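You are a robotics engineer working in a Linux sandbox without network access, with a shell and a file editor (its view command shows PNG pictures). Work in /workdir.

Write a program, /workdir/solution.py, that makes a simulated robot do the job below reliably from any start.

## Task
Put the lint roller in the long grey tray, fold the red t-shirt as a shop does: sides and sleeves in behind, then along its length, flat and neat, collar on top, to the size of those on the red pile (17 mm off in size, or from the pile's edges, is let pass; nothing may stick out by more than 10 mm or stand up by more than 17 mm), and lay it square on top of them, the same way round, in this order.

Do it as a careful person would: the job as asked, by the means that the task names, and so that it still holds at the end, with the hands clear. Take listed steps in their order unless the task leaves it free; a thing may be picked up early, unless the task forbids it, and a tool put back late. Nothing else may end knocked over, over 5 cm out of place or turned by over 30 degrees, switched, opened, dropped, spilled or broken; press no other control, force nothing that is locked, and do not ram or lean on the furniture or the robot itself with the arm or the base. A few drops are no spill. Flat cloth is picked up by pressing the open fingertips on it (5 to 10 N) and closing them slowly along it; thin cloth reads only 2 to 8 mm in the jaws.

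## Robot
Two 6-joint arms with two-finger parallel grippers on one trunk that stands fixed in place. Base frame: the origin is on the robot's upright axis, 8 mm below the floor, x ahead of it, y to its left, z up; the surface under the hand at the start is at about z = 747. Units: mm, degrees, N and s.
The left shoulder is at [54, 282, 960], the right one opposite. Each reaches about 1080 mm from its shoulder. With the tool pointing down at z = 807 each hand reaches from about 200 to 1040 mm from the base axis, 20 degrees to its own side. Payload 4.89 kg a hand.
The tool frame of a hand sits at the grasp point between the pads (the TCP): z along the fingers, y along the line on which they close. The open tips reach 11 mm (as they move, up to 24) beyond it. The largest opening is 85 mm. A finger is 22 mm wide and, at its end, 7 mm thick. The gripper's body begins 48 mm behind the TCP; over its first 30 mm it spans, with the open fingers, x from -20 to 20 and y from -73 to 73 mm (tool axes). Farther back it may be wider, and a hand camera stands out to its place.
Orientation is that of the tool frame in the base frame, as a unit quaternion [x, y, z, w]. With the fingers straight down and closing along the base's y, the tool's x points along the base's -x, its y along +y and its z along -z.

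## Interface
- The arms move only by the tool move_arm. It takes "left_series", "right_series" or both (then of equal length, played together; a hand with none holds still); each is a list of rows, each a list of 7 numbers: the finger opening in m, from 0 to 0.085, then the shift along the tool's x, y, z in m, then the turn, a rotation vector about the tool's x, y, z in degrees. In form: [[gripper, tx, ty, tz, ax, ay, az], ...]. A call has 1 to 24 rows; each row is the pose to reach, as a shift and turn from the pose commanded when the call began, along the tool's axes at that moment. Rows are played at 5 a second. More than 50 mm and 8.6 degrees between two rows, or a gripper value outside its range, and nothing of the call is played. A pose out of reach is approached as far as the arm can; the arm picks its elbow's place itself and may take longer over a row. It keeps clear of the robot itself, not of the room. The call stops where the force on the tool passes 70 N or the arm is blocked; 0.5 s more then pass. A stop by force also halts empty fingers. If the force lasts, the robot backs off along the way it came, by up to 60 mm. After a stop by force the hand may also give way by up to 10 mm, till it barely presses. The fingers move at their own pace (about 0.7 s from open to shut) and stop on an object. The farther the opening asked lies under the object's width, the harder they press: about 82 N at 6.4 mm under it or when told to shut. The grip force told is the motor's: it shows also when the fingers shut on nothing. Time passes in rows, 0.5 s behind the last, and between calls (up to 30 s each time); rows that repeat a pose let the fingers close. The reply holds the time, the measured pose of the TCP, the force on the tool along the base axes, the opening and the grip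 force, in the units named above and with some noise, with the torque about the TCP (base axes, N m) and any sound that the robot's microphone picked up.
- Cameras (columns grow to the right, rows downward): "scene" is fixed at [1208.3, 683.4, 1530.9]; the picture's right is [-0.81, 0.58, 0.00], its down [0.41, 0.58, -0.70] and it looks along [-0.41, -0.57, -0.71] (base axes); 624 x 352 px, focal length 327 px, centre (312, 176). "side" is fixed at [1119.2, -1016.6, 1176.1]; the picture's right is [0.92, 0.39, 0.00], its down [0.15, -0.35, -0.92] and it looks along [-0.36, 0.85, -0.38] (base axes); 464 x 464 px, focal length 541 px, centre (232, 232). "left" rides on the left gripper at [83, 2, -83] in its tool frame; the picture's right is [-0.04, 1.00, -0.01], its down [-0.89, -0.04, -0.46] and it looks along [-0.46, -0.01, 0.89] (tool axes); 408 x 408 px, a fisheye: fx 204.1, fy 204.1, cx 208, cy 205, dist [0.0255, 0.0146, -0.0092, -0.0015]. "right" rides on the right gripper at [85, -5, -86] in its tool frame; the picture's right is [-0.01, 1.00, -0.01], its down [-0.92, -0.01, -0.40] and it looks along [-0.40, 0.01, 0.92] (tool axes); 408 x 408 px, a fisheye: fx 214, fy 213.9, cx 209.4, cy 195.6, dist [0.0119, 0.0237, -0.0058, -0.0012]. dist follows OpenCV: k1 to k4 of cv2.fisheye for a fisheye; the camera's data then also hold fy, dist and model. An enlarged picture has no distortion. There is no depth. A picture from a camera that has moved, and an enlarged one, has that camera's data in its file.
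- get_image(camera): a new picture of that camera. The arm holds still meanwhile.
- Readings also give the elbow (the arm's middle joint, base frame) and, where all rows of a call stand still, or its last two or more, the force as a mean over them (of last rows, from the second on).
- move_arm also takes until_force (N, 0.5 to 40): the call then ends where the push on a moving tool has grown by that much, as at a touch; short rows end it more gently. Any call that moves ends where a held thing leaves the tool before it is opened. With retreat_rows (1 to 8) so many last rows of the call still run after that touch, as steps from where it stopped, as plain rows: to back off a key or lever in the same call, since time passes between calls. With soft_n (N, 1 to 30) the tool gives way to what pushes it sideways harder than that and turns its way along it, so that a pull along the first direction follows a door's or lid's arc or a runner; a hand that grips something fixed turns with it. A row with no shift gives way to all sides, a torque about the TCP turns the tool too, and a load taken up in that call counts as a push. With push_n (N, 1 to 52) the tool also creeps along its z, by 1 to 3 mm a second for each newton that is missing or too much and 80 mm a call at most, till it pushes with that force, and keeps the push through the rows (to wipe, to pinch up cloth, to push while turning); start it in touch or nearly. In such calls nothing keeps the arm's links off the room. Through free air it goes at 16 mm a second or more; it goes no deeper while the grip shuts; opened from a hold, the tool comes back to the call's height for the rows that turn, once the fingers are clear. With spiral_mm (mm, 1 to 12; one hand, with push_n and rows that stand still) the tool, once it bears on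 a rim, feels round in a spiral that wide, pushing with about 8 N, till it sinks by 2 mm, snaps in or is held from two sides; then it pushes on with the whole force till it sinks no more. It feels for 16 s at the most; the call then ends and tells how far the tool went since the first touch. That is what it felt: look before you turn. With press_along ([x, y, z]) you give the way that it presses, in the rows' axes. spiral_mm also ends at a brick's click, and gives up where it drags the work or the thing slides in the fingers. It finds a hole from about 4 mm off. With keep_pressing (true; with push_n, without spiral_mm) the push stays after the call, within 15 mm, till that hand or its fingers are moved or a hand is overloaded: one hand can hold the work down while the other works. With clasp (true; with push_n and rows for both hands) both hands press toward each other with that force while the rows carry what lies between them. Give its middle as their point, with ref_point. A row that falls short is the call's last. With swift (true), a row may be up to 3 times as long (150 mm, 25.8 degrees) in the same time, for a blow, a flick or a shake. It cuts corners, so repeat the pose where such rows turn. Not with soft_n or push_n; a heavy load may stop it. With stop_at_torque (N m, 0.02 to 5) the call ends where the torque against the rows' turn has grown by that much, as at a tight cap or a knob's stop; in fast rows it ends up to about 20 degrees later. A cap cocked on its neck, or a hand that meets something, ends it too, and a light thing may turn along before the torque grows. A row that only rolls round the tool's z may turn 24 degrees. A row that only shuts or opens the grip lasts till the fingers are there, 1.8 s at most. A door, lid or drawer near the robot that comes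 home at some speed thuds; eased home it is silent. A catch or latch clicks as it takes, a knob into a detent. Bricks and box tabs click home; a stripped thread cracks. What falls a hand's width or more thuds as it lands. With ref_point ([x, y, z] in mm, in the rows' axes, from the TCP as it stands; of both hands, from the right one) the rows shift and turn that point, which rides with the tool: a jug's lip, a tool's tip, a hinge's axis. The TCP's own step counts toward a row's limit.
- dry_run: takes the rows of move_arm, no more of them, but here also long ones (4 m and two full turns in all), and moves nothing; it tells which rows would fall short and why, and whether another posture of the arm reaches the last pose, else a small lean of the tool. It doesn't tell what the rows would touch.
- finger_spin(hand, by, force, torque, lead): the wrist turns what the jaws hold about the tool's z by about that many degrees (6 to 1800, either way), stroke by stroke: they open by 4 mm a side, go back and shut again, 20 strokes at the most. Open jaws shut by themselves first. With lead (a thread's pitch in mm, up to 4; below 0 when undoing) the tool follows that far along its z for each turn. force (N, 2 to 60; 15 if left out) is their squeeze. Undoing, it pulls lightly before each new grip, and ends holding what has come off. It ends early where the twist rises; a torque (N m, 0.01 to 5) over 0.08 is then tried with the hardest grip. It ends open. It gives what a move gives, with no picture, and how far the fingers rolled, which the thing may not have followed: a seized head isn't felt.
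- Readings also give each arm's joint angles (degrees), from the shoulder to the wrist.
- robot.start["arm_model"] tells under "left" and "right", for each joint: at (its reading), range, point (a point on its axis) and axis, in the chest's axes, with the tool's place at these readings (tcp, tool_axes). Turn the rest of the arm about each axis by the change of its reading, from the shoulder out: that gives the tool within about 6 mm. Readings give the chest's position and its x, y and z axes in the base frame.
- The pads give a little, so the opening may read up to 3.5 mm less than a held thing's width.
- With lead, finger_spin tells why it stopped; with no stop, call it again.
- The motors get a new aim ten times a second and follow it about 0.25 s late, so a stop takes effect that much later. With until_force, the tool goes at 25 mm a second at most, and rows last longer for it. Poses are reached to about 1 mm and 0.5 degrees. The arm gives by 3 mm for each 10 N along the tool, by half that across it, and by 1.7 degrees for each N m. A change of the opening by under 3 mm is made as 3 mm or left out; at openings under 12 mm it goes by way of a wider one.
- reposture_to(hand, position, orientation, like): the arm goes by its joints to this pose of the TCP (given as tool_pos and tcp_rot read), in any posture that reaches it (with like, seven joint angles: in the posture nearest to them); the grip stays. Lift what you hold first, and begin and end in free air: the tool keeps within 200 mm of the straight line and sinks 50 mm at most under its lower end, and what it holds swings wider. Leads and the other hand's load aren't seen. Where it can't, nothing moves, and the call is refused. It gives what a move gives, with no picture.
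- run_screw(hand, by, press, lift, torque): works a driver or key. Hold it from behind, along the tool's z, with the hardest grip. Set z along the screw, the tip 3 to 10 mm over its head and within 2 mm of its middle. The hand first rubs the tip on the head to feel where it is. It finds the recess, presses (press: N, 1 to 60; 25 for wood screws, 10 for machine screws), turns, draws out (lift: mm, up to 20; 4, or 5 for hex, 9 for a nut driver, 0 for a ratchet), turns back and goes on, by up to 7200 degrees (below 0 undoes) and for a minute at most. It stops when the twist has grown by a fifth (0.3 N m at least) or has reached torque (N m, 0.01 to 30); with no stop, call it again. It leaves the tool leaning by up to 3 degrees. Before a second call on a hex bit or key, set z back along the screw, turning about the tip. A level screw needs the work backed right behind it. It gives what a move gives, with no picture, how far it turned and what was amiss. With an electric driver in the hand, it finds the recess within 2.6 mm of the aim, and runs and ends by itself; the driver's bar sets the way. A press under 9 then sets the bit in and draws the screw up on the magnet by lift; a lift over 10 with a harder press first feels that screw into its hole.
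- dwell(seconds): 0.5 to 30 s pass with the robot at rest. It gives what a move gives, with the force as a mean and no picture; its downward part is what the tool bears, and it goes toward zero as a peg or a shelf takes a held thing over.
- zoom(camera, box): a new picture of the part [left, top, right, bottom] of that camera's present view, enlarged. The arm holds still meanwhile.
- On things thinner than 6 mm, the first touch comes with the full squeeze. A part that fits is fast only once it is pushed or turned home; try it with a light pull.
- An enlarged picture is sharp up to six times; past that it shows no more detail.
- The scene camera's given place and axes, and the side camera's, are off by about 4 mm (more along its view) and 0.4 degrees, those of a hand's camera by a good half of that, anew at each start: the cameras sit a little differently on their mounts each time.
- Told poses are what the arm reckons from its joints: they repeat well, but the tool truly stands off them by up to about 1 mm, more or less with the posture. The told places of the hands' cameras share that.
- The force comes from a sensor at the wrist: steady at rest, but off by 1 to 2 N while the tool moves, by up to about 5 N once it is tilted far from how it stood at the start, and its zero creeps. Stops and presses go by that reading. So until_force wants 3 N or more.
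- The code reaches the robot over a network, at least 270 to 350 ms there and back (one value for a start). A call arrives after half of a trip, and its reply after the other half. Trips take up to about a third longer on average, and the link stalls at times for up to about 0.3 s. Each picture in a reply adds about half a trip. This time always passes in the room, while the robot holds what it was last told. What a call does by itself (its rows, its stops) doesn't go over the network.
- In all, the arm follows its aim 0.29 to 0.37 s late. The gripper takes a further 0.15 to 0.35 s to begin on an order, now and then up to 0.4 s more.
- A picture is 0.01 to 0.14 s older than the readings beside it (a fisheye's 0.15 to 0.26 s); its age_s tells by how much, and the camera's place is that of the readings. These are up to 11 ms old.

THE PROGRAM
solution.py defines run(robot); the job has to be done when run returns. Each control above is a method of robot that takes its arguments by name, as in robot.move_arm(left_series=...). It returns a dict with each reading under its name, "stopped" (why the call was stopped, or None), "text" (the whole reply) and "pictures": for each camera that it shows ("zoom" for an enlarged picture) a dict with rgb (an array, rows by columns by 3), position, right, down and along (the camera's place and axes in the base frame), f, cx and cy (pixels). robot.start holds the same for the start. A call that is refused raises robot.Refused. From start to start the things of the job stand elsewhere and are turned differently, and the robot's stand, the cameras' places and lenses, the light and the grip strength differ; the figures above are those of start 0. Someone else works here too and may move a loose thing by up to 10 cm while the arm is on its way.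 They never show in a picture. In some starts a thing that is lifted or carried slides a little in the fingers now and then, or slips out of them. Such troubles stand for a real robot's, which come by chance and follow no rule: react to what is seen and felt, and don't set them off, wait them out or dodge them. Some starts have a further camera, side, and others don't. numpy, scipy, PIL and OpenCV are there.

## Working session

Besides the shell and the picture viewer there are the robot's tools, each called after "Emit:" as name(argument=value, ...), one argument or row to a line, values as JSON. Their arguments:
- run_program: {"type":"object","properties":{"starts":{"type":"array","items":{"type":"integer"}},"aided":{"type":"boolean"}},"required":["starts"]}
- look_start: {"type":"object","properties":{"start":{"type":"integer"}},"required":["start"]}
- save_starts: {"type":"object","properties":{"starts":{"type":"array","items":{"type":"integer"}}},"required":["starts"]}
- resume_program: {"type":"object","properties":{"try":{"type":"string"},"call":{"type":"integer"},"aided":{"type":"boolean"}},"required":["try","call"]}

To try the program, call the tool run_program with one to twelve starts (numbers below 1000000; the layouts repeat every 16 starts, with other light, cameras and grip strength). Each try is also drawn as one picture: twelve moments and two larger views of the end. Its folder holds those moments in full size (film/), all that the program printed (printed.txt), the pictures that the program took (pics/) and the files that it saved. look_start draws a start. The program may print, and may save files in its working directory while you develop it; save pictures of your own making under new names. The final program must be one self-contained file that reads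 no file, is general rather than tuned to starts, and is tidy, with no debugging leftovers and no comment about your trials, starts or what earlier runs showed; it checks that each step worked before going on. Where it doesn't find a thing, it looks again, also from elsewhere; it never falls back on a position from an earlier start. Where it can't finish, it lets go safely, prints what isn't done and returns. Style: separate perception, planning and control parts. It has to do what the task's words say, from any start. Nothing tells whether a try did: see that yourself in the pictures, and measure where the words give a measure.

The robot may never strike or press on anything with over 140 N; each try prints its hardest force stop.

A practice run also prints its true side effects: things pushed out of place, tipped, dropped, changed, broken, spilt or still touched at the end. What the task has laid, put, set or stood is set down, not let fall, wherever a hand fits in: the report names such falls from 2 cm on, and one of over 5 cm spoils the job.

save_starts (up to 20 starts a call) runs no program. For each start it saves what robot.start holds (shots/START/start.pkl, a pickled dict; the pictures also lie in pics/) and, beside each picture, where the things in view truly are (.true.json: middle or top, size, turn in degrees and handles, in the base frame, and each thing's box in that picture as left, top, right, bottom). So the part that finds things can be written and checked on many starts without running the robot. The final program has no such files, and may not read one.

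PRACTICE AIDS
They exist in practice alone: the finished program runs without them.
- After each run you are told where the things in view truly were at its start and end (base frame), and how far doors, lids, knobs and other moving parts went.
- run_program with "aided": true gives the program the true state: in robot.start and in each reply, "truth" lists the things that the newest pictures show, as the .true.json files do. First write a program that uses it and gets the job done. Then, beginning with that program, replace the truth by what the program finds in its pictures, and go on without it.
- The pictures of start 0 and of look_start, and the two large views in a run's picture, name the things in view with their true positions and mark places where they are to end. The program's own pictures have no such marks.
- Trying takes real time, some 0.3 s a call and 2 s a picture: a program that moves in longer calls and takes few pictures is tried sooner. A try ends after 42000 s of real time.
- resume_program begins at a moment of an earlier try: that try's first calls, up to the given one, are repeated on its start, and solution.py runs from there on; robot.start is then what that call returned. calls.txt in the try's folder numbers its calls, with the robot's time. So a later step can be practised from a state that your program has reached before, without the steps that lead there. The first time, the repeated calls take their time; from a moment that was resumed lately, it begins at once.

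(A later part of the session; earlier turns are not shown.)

View /workdir/dev/a.png

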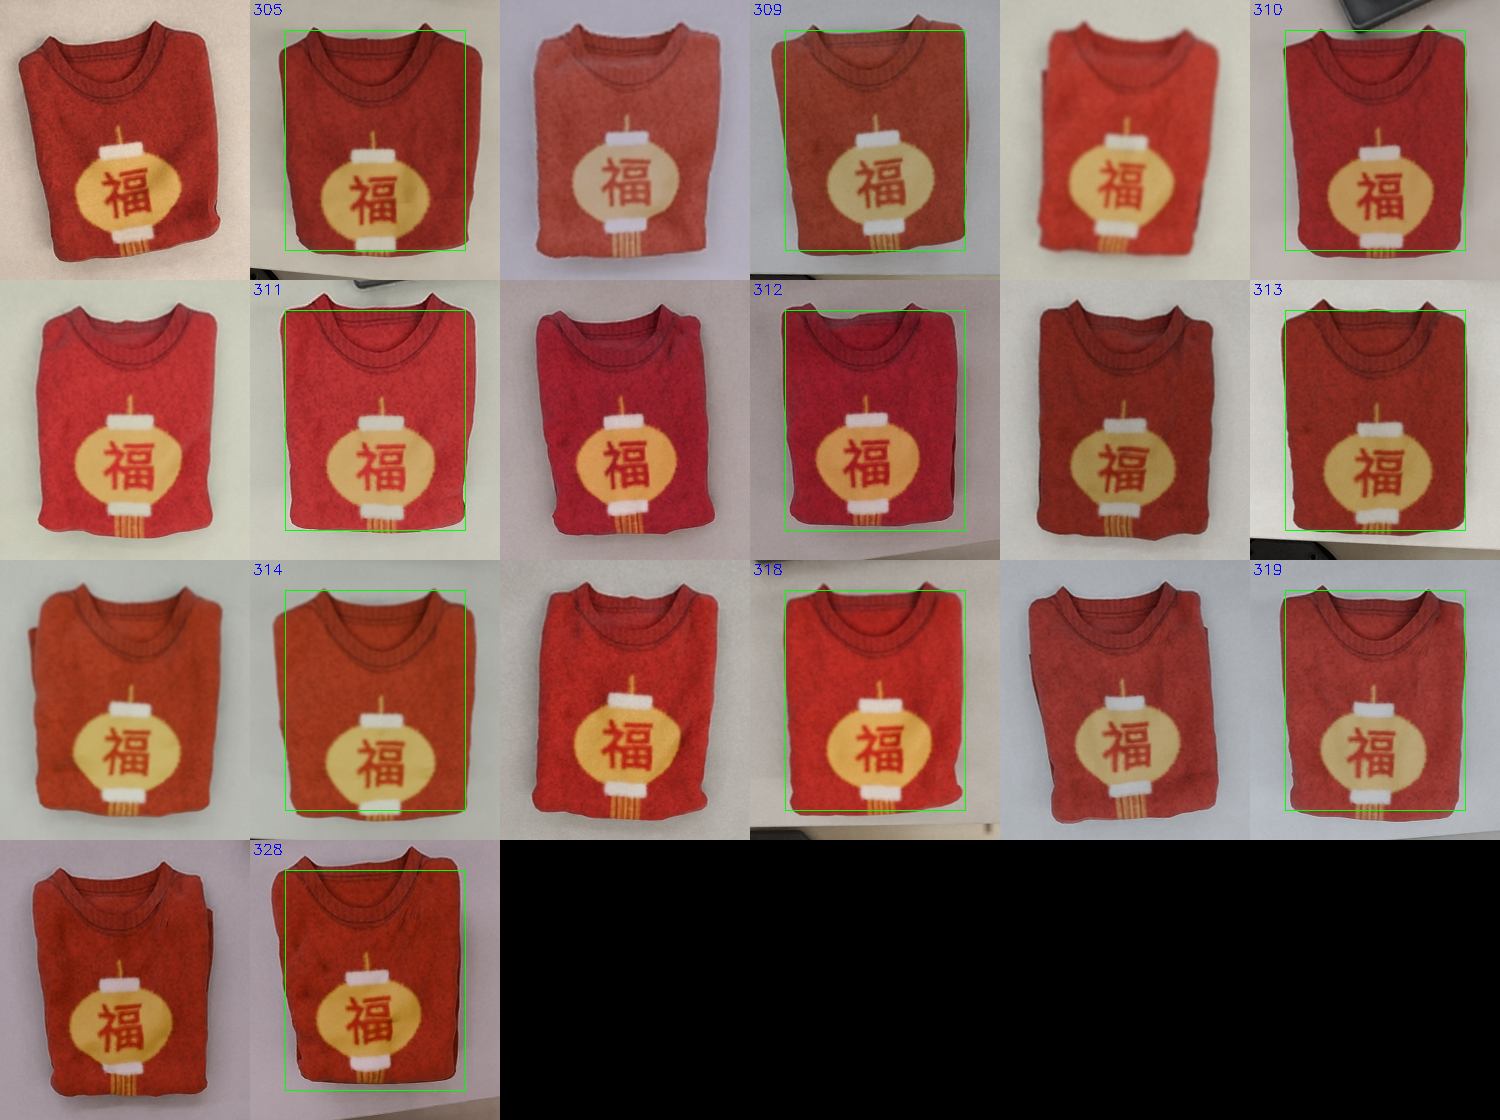

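```bash
cd /workdir && wc -l dev/core.py && sed -n 1,330p dev/core.py
```

```text
1102 dev/core.py
"""Puts the lint roller in the tray, shop-folds the red t-shirt and lays it on the red pile.

Lengths are in mm, angles in degrees and forces in N, all in the robot's base frame.
"""
import contextlib
import itertools
from typing import NamedTuple

import cv2
import numpy as np
from scipy import ndimage
from scipy.spatial import cKDTree
from scipy.spatial.transform import Rotation, Slerp

SIDE = {'left': 1, 'right': -1}
OTHER = {'left': 'right', 'right': 'left'}
UP = np.array([0.0, 0.0, 1.0])


class Trouble(Exception):
    """A step did not work."""


class Slipped(Trouble):
    """What a hand held has left it."""


class FellShort(Trouble):
    """An arm could not follow its way."""


def wrap(angle):
    return (angle + 180) % 360 - 180


def heading(vector):
    return np.degrees(np.arctan2(vector[1], vector[0]))


class Frame(NamedTuple):
    """A place on a level surface: u runs along its yaw, v to the left of that."""
    x: float
    y: float
    z: float
    yaw: float = 0.0

    @property
    def u(self):
        return np.array([np.cos(np.radians(self.yaw)), np.sin(np.radians(self.yaw)), 0.0])

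    @property
    def v(self):
        return np.cross(UP, self.u)

    def at(self, u=0.0, v=0.0, height=0.0):
        return np.array(self[:3]) + np.multiply.outer(u, self.u) + np.multiply.outer(v, self.v) + height * UP

    def local(self, points):
        offsets = np.asarray(points)[..., :2] - self[:2]
        return offsets @ self.u[:2], offsets @ self.v[:2]

    def moved(self, u=0.0, v=0.0, turn=0.0):
        return Frame(*self.at(u, v), wrap(self.yaw + turn))

    def distance(self, other):
        return np.hypot(self.x - other[0], self.y - other[1])


# ----------------------------------------------------------------------------------------------
# Perception
# ----------------------------------------------------------------------------------------------

class Box(NamedTuple):
    """A thing's footprint about its middle; `whole` tells that all of it was seen."""
    frame: Frame
    length: float
    width: float
    whole: bool = True


class Folded(NamedTuple):
    """Folded cloth about its middle, u toward the collar, with its widths from end to end."""
    frame: Frame
    length: float
    widths: np.ndarray
    sticks_out: float
    whole: bool

    @property
    def width(self):
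        return np.median(self.widths)


class Shirt(NamedTuple):
    """The open shirt about its middle, and the points of its outline."""
    frame: Frame
    outline: np.ndarray
    whole: bool


def at_level(thing, z):
    return thing._replace(frame=thing.frame._replace(z=z))


# Left half of the shirt's cut, as (u, v) from the middle of the hem round to the middle of the neck.
CUT = np.array([(0, 0), (0, 166), (263, 167), (250, 205), (339, 262), (402, 160), (437, 70), (450, 54),
                (441, 38), (436, 0)], float)
CUT_MIDDLE = 233
HANDLE_SHARE = 0.54     # of the lint roller's length


def project(camera, points):
    """Pixels at which a camera sees points; far outside the picture where it cannot see them."""
    rays = np.asarray(points, float) - camera['position']
    x, y, z = rays @ camera['right'], rays @ camera['down'], rays @ camera['along']
    if camera.get('model') == 'fisheye':
        radius = np.hypot(x, y) + 1e-9
        angle = np.arctan2(radius, z)
        bent = angle * np.polyval([*camera['dist'][::-1], 1], angle ** 2)
        scale = np.where(angle * camera['f'] < 0.53 * len(camera['rgb']), bent / radius, 1e3)
    else:
        scale = np.where(z > 1, 1 / np.maximum(z, 1), 1e3)
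    return np.stack([camera['cx'] + camera['f'] * x * scale,
                     camera['cy'] + camera.get('fy', camera['f']) * y * scale], -1)


class TopView:
    """A picture redrawn on a level plane, with the table's colour taken as white."""

    def __init__(self, camera, frame, half_length, half_width, step=1.0):
        self.frame, self.step = frame, step
        u, v = np.meshgrid(np.arange(-half_length, half_length, step),
                           np.arange(-half_width, half_width, step), indexing='ij')
        places = frame.at(u, v)
        self.xy = places[..., :2]
        pixels = project(camera, places).astype(np.float32) - 0.5
        self.seen = ((pixels >= 0) & (pixels <= np.array(camera['rgb'].shape[1::-1]) - 1)).all(-1)
        rgb = cv2.remap(camera['rgb'].astype(np.float32), pixels, None, cv2.INTER_LINEAR,
                        borderMode=cv2.BORDER_REPLICATE)
        rgb = cv2.GaussianBlur(rgb, (0, 0), 1.0)
        colours = rgb[self.seen] if self.seen.any() else rgb[0]
        paleness = colours.min(-1)
        white = np.median(colours[paleness >= np.percentile(paleness, 65)], 0)
        self.r, self.g, self.b = np.moveaxis(rgb / np.maximum(white, 1), -1, 0)
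        self.light = (self.r + self.g + self.b) / 3
        self.redness = (self.r - self.g) / (self.r + self.g + 0.06)
        self.blueness = (self.b - self.r) / (self.b + self.r + 0.06)

    @property
    def red(self):
        return self.seen & (self.redness > 0.24) & (self.r - self.g > 1.6 * (self.g - self.b))

    @property
    def blue(self):
        return self.seen & (self.blueness > 0.2) & (self.b > 0.3)

    @property
    def shade(self):
        """The logarithm of the brightness, where the picture shows no colour."""
        return np.where(self.seen & (abs(self.blueness) < 0.2), np.log(self.r + 0.05), np.nan)

    def blobs(self, mask, least_area, mend=0.0, trim=0.0):
        """The mask's patches, filled in, each with whether it lies wholly in view."""
        mask = mask.astype(np.uint8)
        for operation, size in ((cv2.MORPH_OPEN, trim), (cv2.MORPH_CLOSE, mend)):
            size = round(size / self.step) | 1
            mask = cv2.morphologyEx(mask, operation, cv2.getStructuringElement(cv2.MORPH_ELLIPSE, (size, size)))
        labels, _ = ndimage.label(ndimage.binary_fill_holes(mask))
        rim = ~ndimage.binary_erosion(self.seen, iterations=2)
        areas = np.bincount(labels.ravel())[1:] * self.step ** 2
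        for label in np.flatnonzero(areas >= least_area) + 1:
            blob = labels == label
            yield blob, not (blob & rim).any()

    def within(self, frame, half_length, half_width):
        u, v = frame.local(self.xy)
        return self.seen & (abs(u) < half_length) & (abs(v) < half_width)


def table_height(first, second, around):
    """The height at which two cameras agree on where the flat red cloth lies."""
    def mismatch(z):
        views = [TopView(camera, around._replace(z=z), 300, 330, 3.0) for camera in (first, second)]
        both = np.logical_and(*[view.seen & (view.r > 0.25) for view in views])
        return np.mean((views[0].red ^ views[1].red)[both])

    coarse = min(around.z + np.arange(-36, 37, 6.0), key=mismatch)
    return min(coarse + np.arange(-4, 4.1), key=mismatch) - 1


def roll_likeness(view, frame):
    """How much the stretch about `frame` looks like a pale roll, shaded on both sides."""
    near = view.within(frame, 28, 30)
    if near.sum() * view.step ** 2 < 2500:
        return 0.0
    v = frame.local(view.xy[near])[1]
    profile = ndimage.median(view.g[near], ((v + 30) // 5).astype(int), np.arange(12))
    pale = min(profile[4:8]) > 0.55
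    return pale * np.sqrt(np.ptp(profile[:6]) * np.ptp(profile[6:]))


def find_roller(view):
    """The lint roller by its blue handle; u points from the handle to the roll."""
    best, best_score = None, 0.0
    for blob, whole in view.blobs(view.blue, 900, mend=5, trim=7):
        points = view.xy[blob]
        axis = np.linalg.svd(points - points.mean(0), full_matrices=False)[2][0]
        handle = Frame(*points.mean(0), view.frame.z, heading(axis))
        u = handle.local(points)[0]
        length = np.ptp(u)
        width = len(points) * view.step ** 2 / length
        if not (50 < length < 155 and 14 < width < 45):
            continue
        for turn in (0, 180):
            middle = handle.moved((u.min() + u.max()) / 2, 0, turn).moved((length / HANDLE_SHARE - length) / 2)
            score = roll_likeness(view, middle.moved(56)) + 0.01
            if score > best_score:
                best = Box(middle, length / HANDLE_SHARE, width, whole and length > 85 and score > 0.05)
                best_score = score
    return best


def roller_lies_at(camera, roller):
    """Whether the middle of the handle, or the end that meets the roll, is still where it was."""
    again = find_roller(TopView(camera, roller.frame, 200, 200))
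    return again is not None and any(
        roller.frame.moved(share * roller.length).distance(again.frame.at(share * again.length)) < 18
        for share in (HANDLE_SHARE / 2 - 0.5, HANDLE_SHARE - 0.5))


def brightening(shade, axis, step):
    """How surely each pixel lies on a sharp edge that gets paler (1) or darker (-1) along an axis."""
    span = max(1, round(3 / step))
    change = np.nan_to_num(np.roll(shade, -span, axis) - np.roll(shade, span, axis))
    return np.sign(change) * change ** 2 / (change ** 2 + 0.1 ** 2)


def facing_edges(shade, axis, step, distances, run):
    """For each pixel, the strength and distance of the best two straight edges about a dark middle there."""
    edges = ndimage.uniform_filter1d(brightening(shade, axis, step), round(run / step), 1 - axis)
    halves = np.arange(*np.round(np.array(distances) / 2 / step).astype(int))
    pairs = np.array([np.minimum(np.roll(edges, -half, axis), -np.roll(edges, half, axis)) for half in halves])
    return pairs.max(0).clip(0), 2 * step * halves[pairs.argmax(0)]


def find_tray(view):
    """The tray as a long grey rectangle with sharp edges; u points to the robot's right."""
    def best_at(turn, thinning):
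        layers = np.dstack([view.shade, view.xy])[::thinning, ::thinning].astype(np.float32)
        size, step = int(np.hypot(*layers.shape[:2])), view.step * thinning
        middle = np.array(layers.shape[1::-1]) / 2
        matrix = cv2.getRotationMatrix2D(tuple(middle), turn, 1)
        matrix[:, 2] += size / 2 - middle
        layers = cv2.warpAffine(layers, matrix, (size, size), borderValue=(np.nan,) * 3)
        ends, lengths = facing_edges(layers[..., 0], 0, step, (220, 310), 70)
        sides, widths = facing_edges(layers[..., 0], 1, step, (80, 120), 220)
        scores = ends * sides
        at = np.unravel_index(scores.argmax(), scores.shape)
        frame = Frame(*layers[at][1:].tolist(), view.frame.z, (view.frame.yaw - turn) % 180 - 180)
        return scores[at], turn, Box(frame, lengths[at], widths[at], scores[at] > 0.35)

    rough = max(best_at(turn, round(4 / view.step)) for turn in range(0, 180, 3))[1]
    score, _, tray = max(best_at(rough + turn, 1) for turn in range(-2, 3))
    return tray if score > 0.2 else None


def tray_lies_at(camera, tray):
    """Whether the end of the tray that lies behind the hand is still where it was."""
    view = TopView(camera, tray.frame.moved(-tray.length / 2), 80, 80)
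    u, v = view.frame.local(view.xy)
    along, across = (brightening(view.shade, axis, view.step) for axis in (0, 1))
    end = -along[abs(u[:, 0]) < 14][:, abs(abs(v[0]) - tray.width / 2 + 13) < 6].mean(1).min()
    sides = [(side * across[abs(u[:, 0] - 35) < 22][:, abs(v[0] - side * tray.width / 2) < 11]).mean(0).max()
             for side in (1, -1)]
    return min(end, *sides) > 0.25


def find_folded(view, lengths, near):
    """The folded red cloth nearest to `near` whose length lies between `lengths`."""
    found = []
    for blob, whole in view.blobs(view.red, 18000, mend=9, trim=3):
        points = view.xy[blob]
        frame = Frame(*points.mean(0), view.frame.z, (cv2.minAreaRect(points.astype(np.float32))[2] + 45) % 90 - 45)
        for _ in range(3):
            u, v = frame.local(points)
            first, last = np.percentile(u, [0.6, 99.95])
            stations = np.arange(first + 15, last - 40, 8.0)
            edges = np.array([(v[abs(u - at) < 3].min(), v[abs(u - at) < 3].max()) for at in stations])
            if len(stations) < 8:
                break
            slope, offset = np.polyfit(stations, edges.mean(1), 1)
            middle = (first + last) / 2
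            frame = frame.moved(middle, offset + slope * middle, np.degrees(np.arctan(slope)))
        else:
            widths = np.ptp(edges, axis=1) + view.step
            sticks_out = abs(frame.local(points)[1]).max() - np.median(widths) / 2
            if lengths[0] < last - first < lengths[1] and 130 < np.median(widths) < 270:
                found.append(Folded(frame, last - first + 3, widths, sticks_out, whole))
    return min(found, key=lambda cloth: cloth.frame.distance(near), default=None)


def cut_outline(side):
    """Points along one half of the shirt's cut."""
    run = np.r_[0, np.cumsum(np.linalg.norm(np.diff(CUT, axis=0), axis=1))]
    steps = np.arange(0, run[-1], 4.0)
    return np.stack([np.interp(steps, run, CUT[:, 0]), side * np.interp(steps, run, CUT[:, 1])], 1)


def fit_cut(cut, outline, frame, slacks=(30, 15, 8, 4)):
    """Lays points of the cut on an outline; gives the hem's frame and by how much each point misses."""
    tree = cKDTree(outline)
    for slack in np.repeat(slacks, 8):
        misses, nearest = tree.query(frame.at(*cut.T)[:, :2])
        weights = 1 / (1 + (misses / slack) ** 2) ** 2
        source, target = cut @ [1, 1j], outline[nearest] @ [1, 1j]
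        source_mean, target_mean = np.average(source, weights=weights), np.average(target, weights=weights)
        turn = np.angle(np.sum(weights * np.conj(source - source_mean) * (target - target_mean)))
        origin = target_mean - np.exp(1j * turn) * source_mean
        frame = Frame(origin.real, origin.imag, frame.z, np.degrees(turn))
    return frame, tree.query(frame.at(*cut.T)[:, :2])[0]


def find_shirt(view):
    """The open shirt, as the largest red patch with the shirt's cut fitted to it."""
    blob, whole = max(view.blobs(view.red, 85000, mend=5), key=lambda found: found[0].sum(), default=(None, None))
    if blob is None:
        return None
    outline = view.xy[blob & ~ndimage.binary_erosion(blob)]
    cut = np.vstack([cut_outline(side) for side in (1, -1)])
    fits = [fit_cut(cut, outline, Frame(*view.xy[blob].mean(0), view.frame.z, yaw).moved(-CUT_MIDDLE))
```

```bash
cd /workdir && sed -n 330,720p dev/core.py
```

```text
    fits = [fit_cut(cut, outline, Frame(*view.xy[blob].mean(0), view.frame.z, yaw).moved(-CUT_MIDDLE))
            for yaw in range(-180, 180, 20)]
    hem, misses = max(fits, key=lambda fit: np.mean(fit[1] < 5))
    return Shirt(hem.moved(CUT_MIDDLE), outline, np.mean(misses < 10) > (0.4 if whole else 0.7))


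# ----------------------------------------------------------------------------------------------
# Planning
# ----------------------------------------------------------------------------------------------

class Pose(NamedTuple):
    """Where a hand's TCP is, how the tool is turned and how far its fingers are open."""
    tcp: np.ndarray
    rot: Rotation
    grip: float

    def shifted(self, by, grip=None):
        return Pose(self.tcp + by, self.rot, self.grip if grip is None else grip)


ARM_BASE = {hand: np.array([60.0, 420.0 * side, 960.0]) for hand, side in SIDE.items()}
WRIST_BEHIND, WRIST_ASIDE, WRIST_LINK, FULL_STRETCH = 242, 134, 100, 806
OPEN = 85.0
CAMERA_OFFSET = 82      # the hand's camera sits this far beside and behind the TCP
ROLL_BALANCE = 0.14     # the roller balances this share of its length from its middle, on the roll
CARRY_HEIGHT = 47       # of the roller's underside
PILE_CLEARANCE = 305    # between the middles of the pile and of the folding place
WRIST_CLEARANCE = 265   # between the wrists while one hand works behind the other
HOUSING = (187, 52)     # length and radius of the joint at the end of the forearm

# Side folds. For the hem and the shoulder: the pinch on the shirt as (u, v), then the way of the
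# fingertips as (across the finished strip, height, tilt), out to lay the lower flap and back to
# lay the body on it with the other flap turned under.
HEM_SWEEP = (
    (25, 92),
    ((202, 372, 0), (142, 345, 0), (42, 286, 0), (-58, 222, 0), (-109, 185, 0)),
    ((-84, 160, 0), (-50, 135, 3), (-10, 100, 10), (20, 64, 20), (49, 47, 25), (69, 29, 28), (80, 10, 30)))
SHOULDER_SWEEP = (
    (411, 85),
    ((197, 373, 0), (137, 347, 0), (38, 290, 0), (-60, 225, 0), (-110, 185, 0)),
    ((-96, 158, 0), (-72, 137, 3), (-21, 112, 8), (22, 80, 15), (50, 55, 22), (67, 31, 26), (77, 10, 28)))
SWEEP_OFF = ((89, 22, 28), (102, 60, 15), (102, 110, 0))
SWEEP_LEANS = ((0, 26), (12, 26), (12, 30), (18, 34), (22, 38), (26, 42))    # of both hands, toward the collar
UPTURNED_HEM = 30       # the hem's pinch moves up by this much where the hem lies turned over

# Side by side, the hands lean apart and hold the strip FLAP_HOLD less than its width from its middle line.
# There they also catch the inner edges of the side flaps, which would else swing out of the hanging cloth.
# Once they have hold they lean on, and so twist the flaps inward: stiff cloth a little, limp cloth more.
ABREAST_LEAN, FLAP_HOLD, FLAP_TWISTS = 15, 146, (4, 9)
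STRIP_SHAPES = (0.387, 0.417)   # width over length of the strip, from stiff cloth to limp cloth

# Length fold: the pinch as a share of the strip's length from the hem (stiff cloth, limp cloth), its slant
# against the drift of the lower half toward the side folded last, and its opening. Then the way of the
# fingertips as (u from the hem, height, tilt).
WAIST_SHARES, WAIST_SLANT, WAIST_OPENING = (0.469, 0.481), {1: -1.2, -1: 0.4}, 75
FOLD_UP = ((236, 45, 0), (302, 124, 8), (360, 183, 15), (388, 189, 15))
FOLD_DOWN = ((340, 166, 15), (280, 155, 15), (210, 138, 15), (150, 95, 20), (120, 45, 32), (107, 17, 40))

# Carrying the folded shirt by its fold: the bite as (into the fold, tilt, opening), then the way of the
# fingertips as (u, height, tilt), up from the middle of the shirt and down to the middle of the pile.
FOLD_BITE = (32, 42, 55)
CARRY_UP = ((-75, 50, 42), (-42, 108, 45), (10, 168, 50), (40, 210, 55))
CARRY_DOWN = ((106, 225, 60), (103, 188, 60), (80, 168, 60), (38, 155, 58), (0, 133, 54), (-47, 88, 48),
              (-77, 42, 43), (-87, 15, 40))
CARRY_OFF = ((-102, 33, 36), (-119, 56, 30), (-119, 110, 25))

# Where the open fingertips pat the shirt flat on the pile, as (u, v), and down to what height.
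PATS = ((40, 47), (40, -47), (-25, -47), (-25, 47), (-88, 47), (-88, -47))
PAT_HEIGHT = 12

SIZE_TOLERANCE, STICK_OUT_TOLERANCE = 17, 10


def tip_reach(grip):
    """How far the fingertips stand beyond the TCP at an opening."""
    return np.sqrt(57.15 ** 2 - (grip / 2 - 6) ** 2) - 33.15


def pointing_down(yaw):
    """Fingers down and closing across the heading `yaw`, the camera behind them."""
    return Rotation.from_euler('z', yaw, degrees=True) * Rotation.from_quat([0, 1, 0, 0])


def leaned(rot, toward, angle):
    """The tool with its fingers swung toward a level direction."""
    return Rotation.from_rotvec(np.cross(toward, UP) * angle, degrees=True) * rot


def tips_at(point, rot, grip=0.0):
    """The pose that has the shut fingertips at a point."""
    return Pose(point - rot.apply([0, 0, tip_reach(0)]), rot, grip)


def tip_depth(rot, grip):
    """How far the lowest corner of the fingertips lies under the TCP."""
    x, y, z = rot.as_matrix()[2]
    return abs(x) * 10 + abs(y) * (grip / 2 + 6) - z * tip_reach(grip)


def resting_at(point, rot, grip):
    """The pose that has the open fingers about a point, their lowest corner at its height."""
    return Pose(np.array([*tips_at(point, rot).tcp[:2], point[2] + tip_depth(rot, grip)]), rot, grip)


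def hand_for(place):
    return 'left' if place.y > 0 else 'right'


def wrist_of(pose):
    return pose.tcp - pose.rot.apply([0, 0, WRIST_BEHIND])


def forearm_end(hand, pose):
    """The inner end of the joint between forearm and wrist; its axis runs along v."""
    wrist = wrist_of(pose) - ARM_BASE[hand]
    aside = np.degrees(np.arcsin(min(1, WRIST_ASIDE / np.hypot(*wrist[:2]))))
    plane = Frame(0, 0, 0, heading(wrist) + SIDE[hand] * aside)
    link = np.cross(pose.rot.apply([0, 0, 1]), plane.v)
    return Frame(*wrist_of(pose) - WRIST_LINK * link / np.linalg.norm(link), plane.yaw)


def reaches(hand, pose):
    end = forearm_end(hand, pose)
    return np.hypot(end.local(ARM_BASE[hand])[0], end.z - ARM_BASE[hand][2]) < FULL_STRETCH


def headroom(hand, pose, pile):
    """How far the joint at the end of the forearm stays from the pile, whose frame lies on its top."""
    length, radius = HOUSING
    end = forearm_end(hand, pose)
    u, v = pile.frame.local(end.at(0, SIDE[hand] * np.linspace(0, length, 8)))
    over = abs(v) < pile.width / 2 + 25
    gaps = np.hypot(np.clip(abs(u[over]) - pile.length / 2, 0, None), max(0, end.z - pile.frame.z))
    return gaps.min(initial=np.inf) - radius


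def leaning_to_reach(hand, point, rot, toward, most=40):
    """Shut fingertips at a point, leaning toward a direction as little as the arm's length allows."""
    for angle in range(0, most + 1, 2):
        pose = tips_at(point, leaned(rot, toward, angle))
        if reaches(hand, pose):
            return pose
    raise Trouble(f'the {hand} hand cannot reach {np.round(point)}')


def within_reach(hand, pose):
    """A pose, drawn toward the arm's base as far as it must be to be reached."""
    homeward = Frame(0, 0, 0, heading(ARM_BASE[hand] - pose.tcp)).u
    while not reaches(hand, pose):
        pose = pose.shifted(5 * homeward)
    return pose


def viewpoint(hand, frame, height):
    """The hand with its camera at a height over a place, or as near to there as it reaches."""
    return within_reach(hand, Pose(frame.at(CAMERA_OFFSET, 0, height - CAMERA_OFFSET), pointing_down(frame.yaw), OPEN))


def parked(hand, table):
    return Pose(np.array([470.0, 540.0 * SIDE[hand], table + 290]), pointing_down(0), OPEN)


def roll_pose(hand, hold, height, grip=0.0):
    """The fingers on both sides of a roll that lies along `hold`, leaning across it if they must."""
    point = hold.at(height=height)
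    outward = hold.v * np.copysign(1, (point - ARM_BASE[hand]) @ hold.v)
    return leaning_to_reach(hand, point, pointing_down(hold.yaw), outward, 20)._replace(grip=grip)


def can_take(hand, hold, height=70):
    try:
        return bool(roll_pose(hand, hold, height))
    except Trouble:
        return False


def lies_in(roller, tray):
    u, v = tray.frame.local([roller.frame.at(end * roller.length / 2) for end in (-1, 1)])
    return abs(u).max() < tray.length / 2 and abs(v).max() < tray.width / 2 - 12


def relay_place(shirt, hand, ahead):
    """Where `hand` lays the roller for the other one: on the bare table beside the shirt's body."""
    place = shirt.frame.moved(120 - CUT_MIDDLE + ahead, 225 * SIDE[hand])
    while not can_take(OTHER[hand], place.moved(15, 15 * SIDE[hand])):
        place = place._replace(y=place.y - 5 * SIDE[hand])
    return place


def pinch_points(shirt):
    """The side of the shirt that lies flat, and the two places to pinch on its fold line with their u."""
    hem = shirt.frame.moved(-CUT_MIDDLE)
    fits = {side: fit_cut(cut_outline(side), shirt.outline, hem, (15, 8, 4)) for side in (1, -1)}
    disorder = {side: np.mean(np.clip(misses - 3, 0, 10)) for side, (_, misses) in fits.items()}
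    side = 1 if disorder[1] < disorder[-1] + 0.1 else -1
    hem, cut = fits[side][0], cut_outline(side)
    corner = fit_cut(cut[(cut[:, 0] < 200) & (abs(cut[:, 1]) > 105)], shirt.outline, hem, (10, 4))[0]
    sleeve = fit_cut(cut[cut[:, 0] > 160], shirt.outline, hem, (6, 4))[0]
    hem_upturned = cKDTree(shirt.outline).query(corner.at(0, 60 * side)[:2])[0] > 9
    (hem_u, hem_v), (shoulder_u, shoulder_v) = HEM_SWEEP[0], SHOULDER_SWEEP[0]
    return side, [(Frame(*part.at(u, side * v), hem.yaw), u) for part, u, v in
                  ((corner, hem_u + UPTURNED_HEM * hem_upturned, hem_v), (sleeve, shoulder_u, shoulder_v))]


def sweep(hand, pinch, u, ways, strip, side, lean):
    """One hand's pinch, lift, way out, way back and way off the cloth for the side folds."""
    def pose(frame, along, across, height, tilt):
        rot = leaned(leaned(pointing_down(frame.yaw), frame.u, lean), -side * frame.v, tilt)
        return leaning_to_reach(hand, frame.at(along, side * across, height), rot, -SIDE[hand] * frame.v,
                                20 if height > 120 else 0)

    start = resting_at(pinch.at(), pose(pinch, 0, 0, 55, 0).rot, 30)
    lift = [pose(pinch, 0, -5, 40, 0), pose(pinch, 0, -20, 150, 0), pose(strip, u, 75, 310, 0)]
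    out, back, off = ([pose(strip, u, *step) for step in way] for way in (*ways, SWEEP_OFF))
    return start, lift + out[:1], out[1:], back, off


def strip_places(hem, pile, turns):
    """Frames for the strip's hem that keep clear of the pile; first those in front of the robot."""
    places = [hem.moved(abs(turn), shift, turn) for shift in range(-120, 181, 20) for turn in turns]
    return sorted((place for place in places if abs(place.at(200)[1] - pile.frame.y) > PILE_CLEARANCE),
                  key=lambda place: abs(place.at(200)[1] - 20) + 4 * abs(place.yaw - pile.frame.yaw))[:16]


def side_fold_plans(side, pinches, pile):
    """Frames for the strip, each with the hands' sweeps; first those in which the hands lean the least.

    Last come those that turn the collar toward the pinched side, since the hem's corner then lags.
    """
    hem = pinches[0][0].moved(-pinches[0][1], -side * HEM_SWEEP[0][1])
    for turns, leans in itertools.product(((0, -7 * side), (7 * side,)), SWEEP_LEANS):
        for strip, far in itertools.product(strip_places(hem, pile, turns), SIDE):
            try:
                plans = {hand: sweep(hand, *pinch, ways[1:], strip, side, lean) for hand, pinch, ways, lean
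                         in zip((OTHER[far], far), pinches, (HEM_SWEEP, SHOULDER_SWEEP), leans)}
            except Trouble:
                continue
            apart = np.linalg.norm(wrist_of(plans['left'][0]) - wrist_of(plans['right'][0]))
            room = min(headroom(hand, pose, pile) for hand, plan in plans.items() for pose in (plan[0], *plan[3]))
            if apart > WRIST_CLEARANCE and room > 10:
                yield strip, plans


def abreast(hand, frame, lean, tilt):
    """The tool closing along a frame, its camera outward and its fingers swung inward and ahead."""
    side = SIDE[hand]
    return leaned(leaned(pointing_down(frame.yaw - 90 * side), -side * frame.v, lean), frame.u, tilt)


def by_limpness(strip, values):
    """A setting between its values for stiff and for limp cloth, which comes out of the side folds wider."""
    return np.interp(strip.width / strip.length, STRIP_SHAPES, values)


def flap_hold(strip):
    """How far from the strip's middle line the hands hold it, and by how much they twist the flaps."""
    return np.clip(strip.width - FLAP_HOLD, 34, 58), by_limpness(strip, FLAP_TWISTS)


def ways_abreast(frame, spread, leans, steps, most_tilt=80):
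    """Both hands' ways side by side, and by how much they had to tilt on and then stay back to reach."""
    ways, shortfall = {hand: [] for hand in SIDE}, 0
    for u, height, tilt in steps:
        for more in range(0, 200, 2):
            back = max(0, tilt + more - most_tilt)
            poses = {hand: tips_at(frame.at(u - back, side * spread, height),
                                   abreast(hand, frame, leans[hand], tilt + more - back))
                     for hand, side in SIDE.items()}
            if all(reaches(*reach) for reach in poses.items()):
                break
        shortfall = max(shortfall, more)
        for hand, pose in poses.items():
            ways[hand].append(pose)
    return ways, shortfall


def plan_length_fold(strip, last_side):
    """The hands' pinches at the strip's waist, and their ways up and down."""
    lower_half = by_limpness(strip, WAIST_SHARES) * strip.length
    waist = strip.frame.moved(lower_half - strip.length / 2, 0, WAIST_SLANT[last_side])
    spread, twist = flap_hold(strip)
    leans = dict.fromkeys(SIDE, ABREAST_LEAN + twist)
    pinches = {hand: resting_at(waist.at(0, side * spread, 1), abreast(hand, waist, ABREAST_LEAN, 0), WAIST_OPENING)
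               for hand, side in SIDE.items()}
    return pinches, *(ways_abreast(waist.moved(-lower_half), spread, leans, steps)[0] for steps in (FOLD_UP, FOLD_DOWN))


def carry_plans(strip, packet, pile):
    """The hands' bites on the shirt's fold and their ways up, over, down and off, ending ever more upright."""
    depth, bite_tilt, opening = FOLD_BITE
    spread, twist = flap_hold(strip)
    leans, far = dict.fromkeys(SIDE, ABREAST_LEAN + twist), OTHER[hand_for(pile.frame)]
    while leans[far] < 38 and ways_abreast(pile.frame, spread, leans, CARRY_DOWN)[1] > 10:
        leans[far] += 2
    bites = {hand: resting_at(packet.frame.at(depth - packet.length / 2, side * spread, 0.5),
                              abreast(hand, packet.frame, leans[hand] - twist, bite_tilt), opening)
             for hand, side in SIDE.items()}
    top = (CARRY_UP[-1][0], pile.frame.z - packet.frame.z + CARRY_DOWN[0][1], CARRY_DOWN[0][2])
    up = ways_abreast(packet.frame, spread, leans, (*CARRY_UP, top))[0]
    for less in range(0, 41, 5):
        legs = ([(u, height, tilt - less * np.clip((40 - u) / 120, 0, 1)) for u, height, tilt in steps]
                for steps in (CARRY_DOWN[:1], CARRY_DOWN[1:], CARRY_OFF))
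        yield bites, up, *(ways_abreast(pile.frame, spread, leans, steps)[0] for steps in legs)


def plan_pats(pile):
    """Rows that press the open fingertips lightly on the shirt, place by place."""
    presses = [resting_at(pile.frame.at(u, v, PAT_HEIGHT), pointing_down(pile.frame.yaw), 45) for u, v in PATS]
    rows = []
    for press, following in zip(presses, presses[1:] + presses[-1:]):
        rows += [press.shifted(rise * UP) for rise in (42, 18, 0, 0.5, 38)]
        rows.append(press.shifted((following.tcp - press.tcp) / 2 + 44 * UP))
    return rows


def faults_of(stack, pile):
    """What keeps the shirt on the pile from passing."""
    ahead, aside = pile.frame.local(stack.frame.at())
    swing = abs(np.sin(np.radians(stack.frame.yaw - pile.frame.yaw))) * stack.length / 2
    longer, wider = abs(stack.length - pile.length), abs(stack.width - pile.width)
    faults = {'it differs from the others in size': max(longer, wider) > SIZE_TOLERANCE,
              'it does not lie square': max(abs(ahead) + longer / 2, abs(aside) + swing + wider / 2) > SIZE_TOLERANCE,
              'a part of it sticks out': stack.sticks_out > STICK_OUT_TOLERANCE}
    return [fault for fault, found in faults.items() if found]


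def stage(plans, index):
    return {hand: plan[index] for hand, plan in plans.items()}


# ----------------------------------------------------------------------------------------------
# Control
# ----------------------------------------------------------------------------------------------

class Arms:
    """Moves the hands through poses in the base frame, and keeps their latest readings."""
    ROWS_PER_SECOND, MOST_ROWS, TURN_RATE = 5, 23, 39.0

    def __init__(self, robot):
        self.robot = robot
        self.reading = robot.start
        self.grip = {hand: min(OPEN, self.gap(hand)) for hand in SIDE}

    def pose(self, hand):
        return Pose(np.array(self.reading[f'{hand}_tool_pos'], float),
                    Rotation.from_quat(self.reading[f'{hand}_tcp_rot']), self.grip[hand])

    def gap(self, hand):
        return self.reading[f'{hand}_finger_gap']

    def holds(self, hand):
        return self.grip[hand] == 0 and self.gap(hand) > 0.8

    def push(self, hand):
        return self.reading[f'{hand}_ft_force'][2]

    def series(self, rows):
        """Each hand's poses as shifts and turns from where it is."""
        series = {}
        for hand, poses in rows.items():
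            tcp, rot, _ = self.pose(hand)
            series[f'{hand}_series'] = [[pose.grip / 1000, *(rot.inv().apply(pose.tcp - tcp) / 1000).tolist(),
                                         *(rot.inv() * pose.rot).as_rotvec(degrees=True).tolist()] for pose in poses]
        return series

    def could_follow(self, ways):
        return 'short' not in self.robot.dry_run(**self.series(ways))['text']

    def play(self, rows, **options):
        """Plays each hand's poses as rows; tells whether a touch that was asked for ended them."""
        count = len(next(iter(rows.values())))
        for part in np.array_split(np.arange(count), -(-count // self.MOST_ROWS)):
            poses = {hand: rows[hand][max(0, part[0] - 1):part[-1] + 1] for hand in rows}
            self.reading = self.robot.move_arm(**self.series(poses), **options)
            self.grip.update({hand: poses[hand][-1].grip for hand in poses})
            stopped = self.reading['stopped']
            if stopped and 'left the tool' in stopped:
                raise Slipped('what the hand held slipped out')
            if stopped and 'until_force' in options:
                return True
            if stopped:
                raise Trouble(f'the arm was stopped: {stopped}')
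            if any(np.linalg.norm(self.pose(hand).tcp - poses[hand][-1].tcp) > 15 for hand in poses):
                raise FellShort('a hand fell short of its way')
        return False

    def follow(self, ways, speed=225.0, **options):
        """Moves the hands together, at an even pace, through equally many poses each."""
        ways = {hand: [self.pose(hand), *way] for hand, way in ways.items()}
        legs = np.max([[max(np.linalg.norm(b.tcp - a.tcp) / speed,
                            np.degrees((a.rot.inv() * b.rot).magnitude()) / self.TURN_RATE, 1e-3)
```

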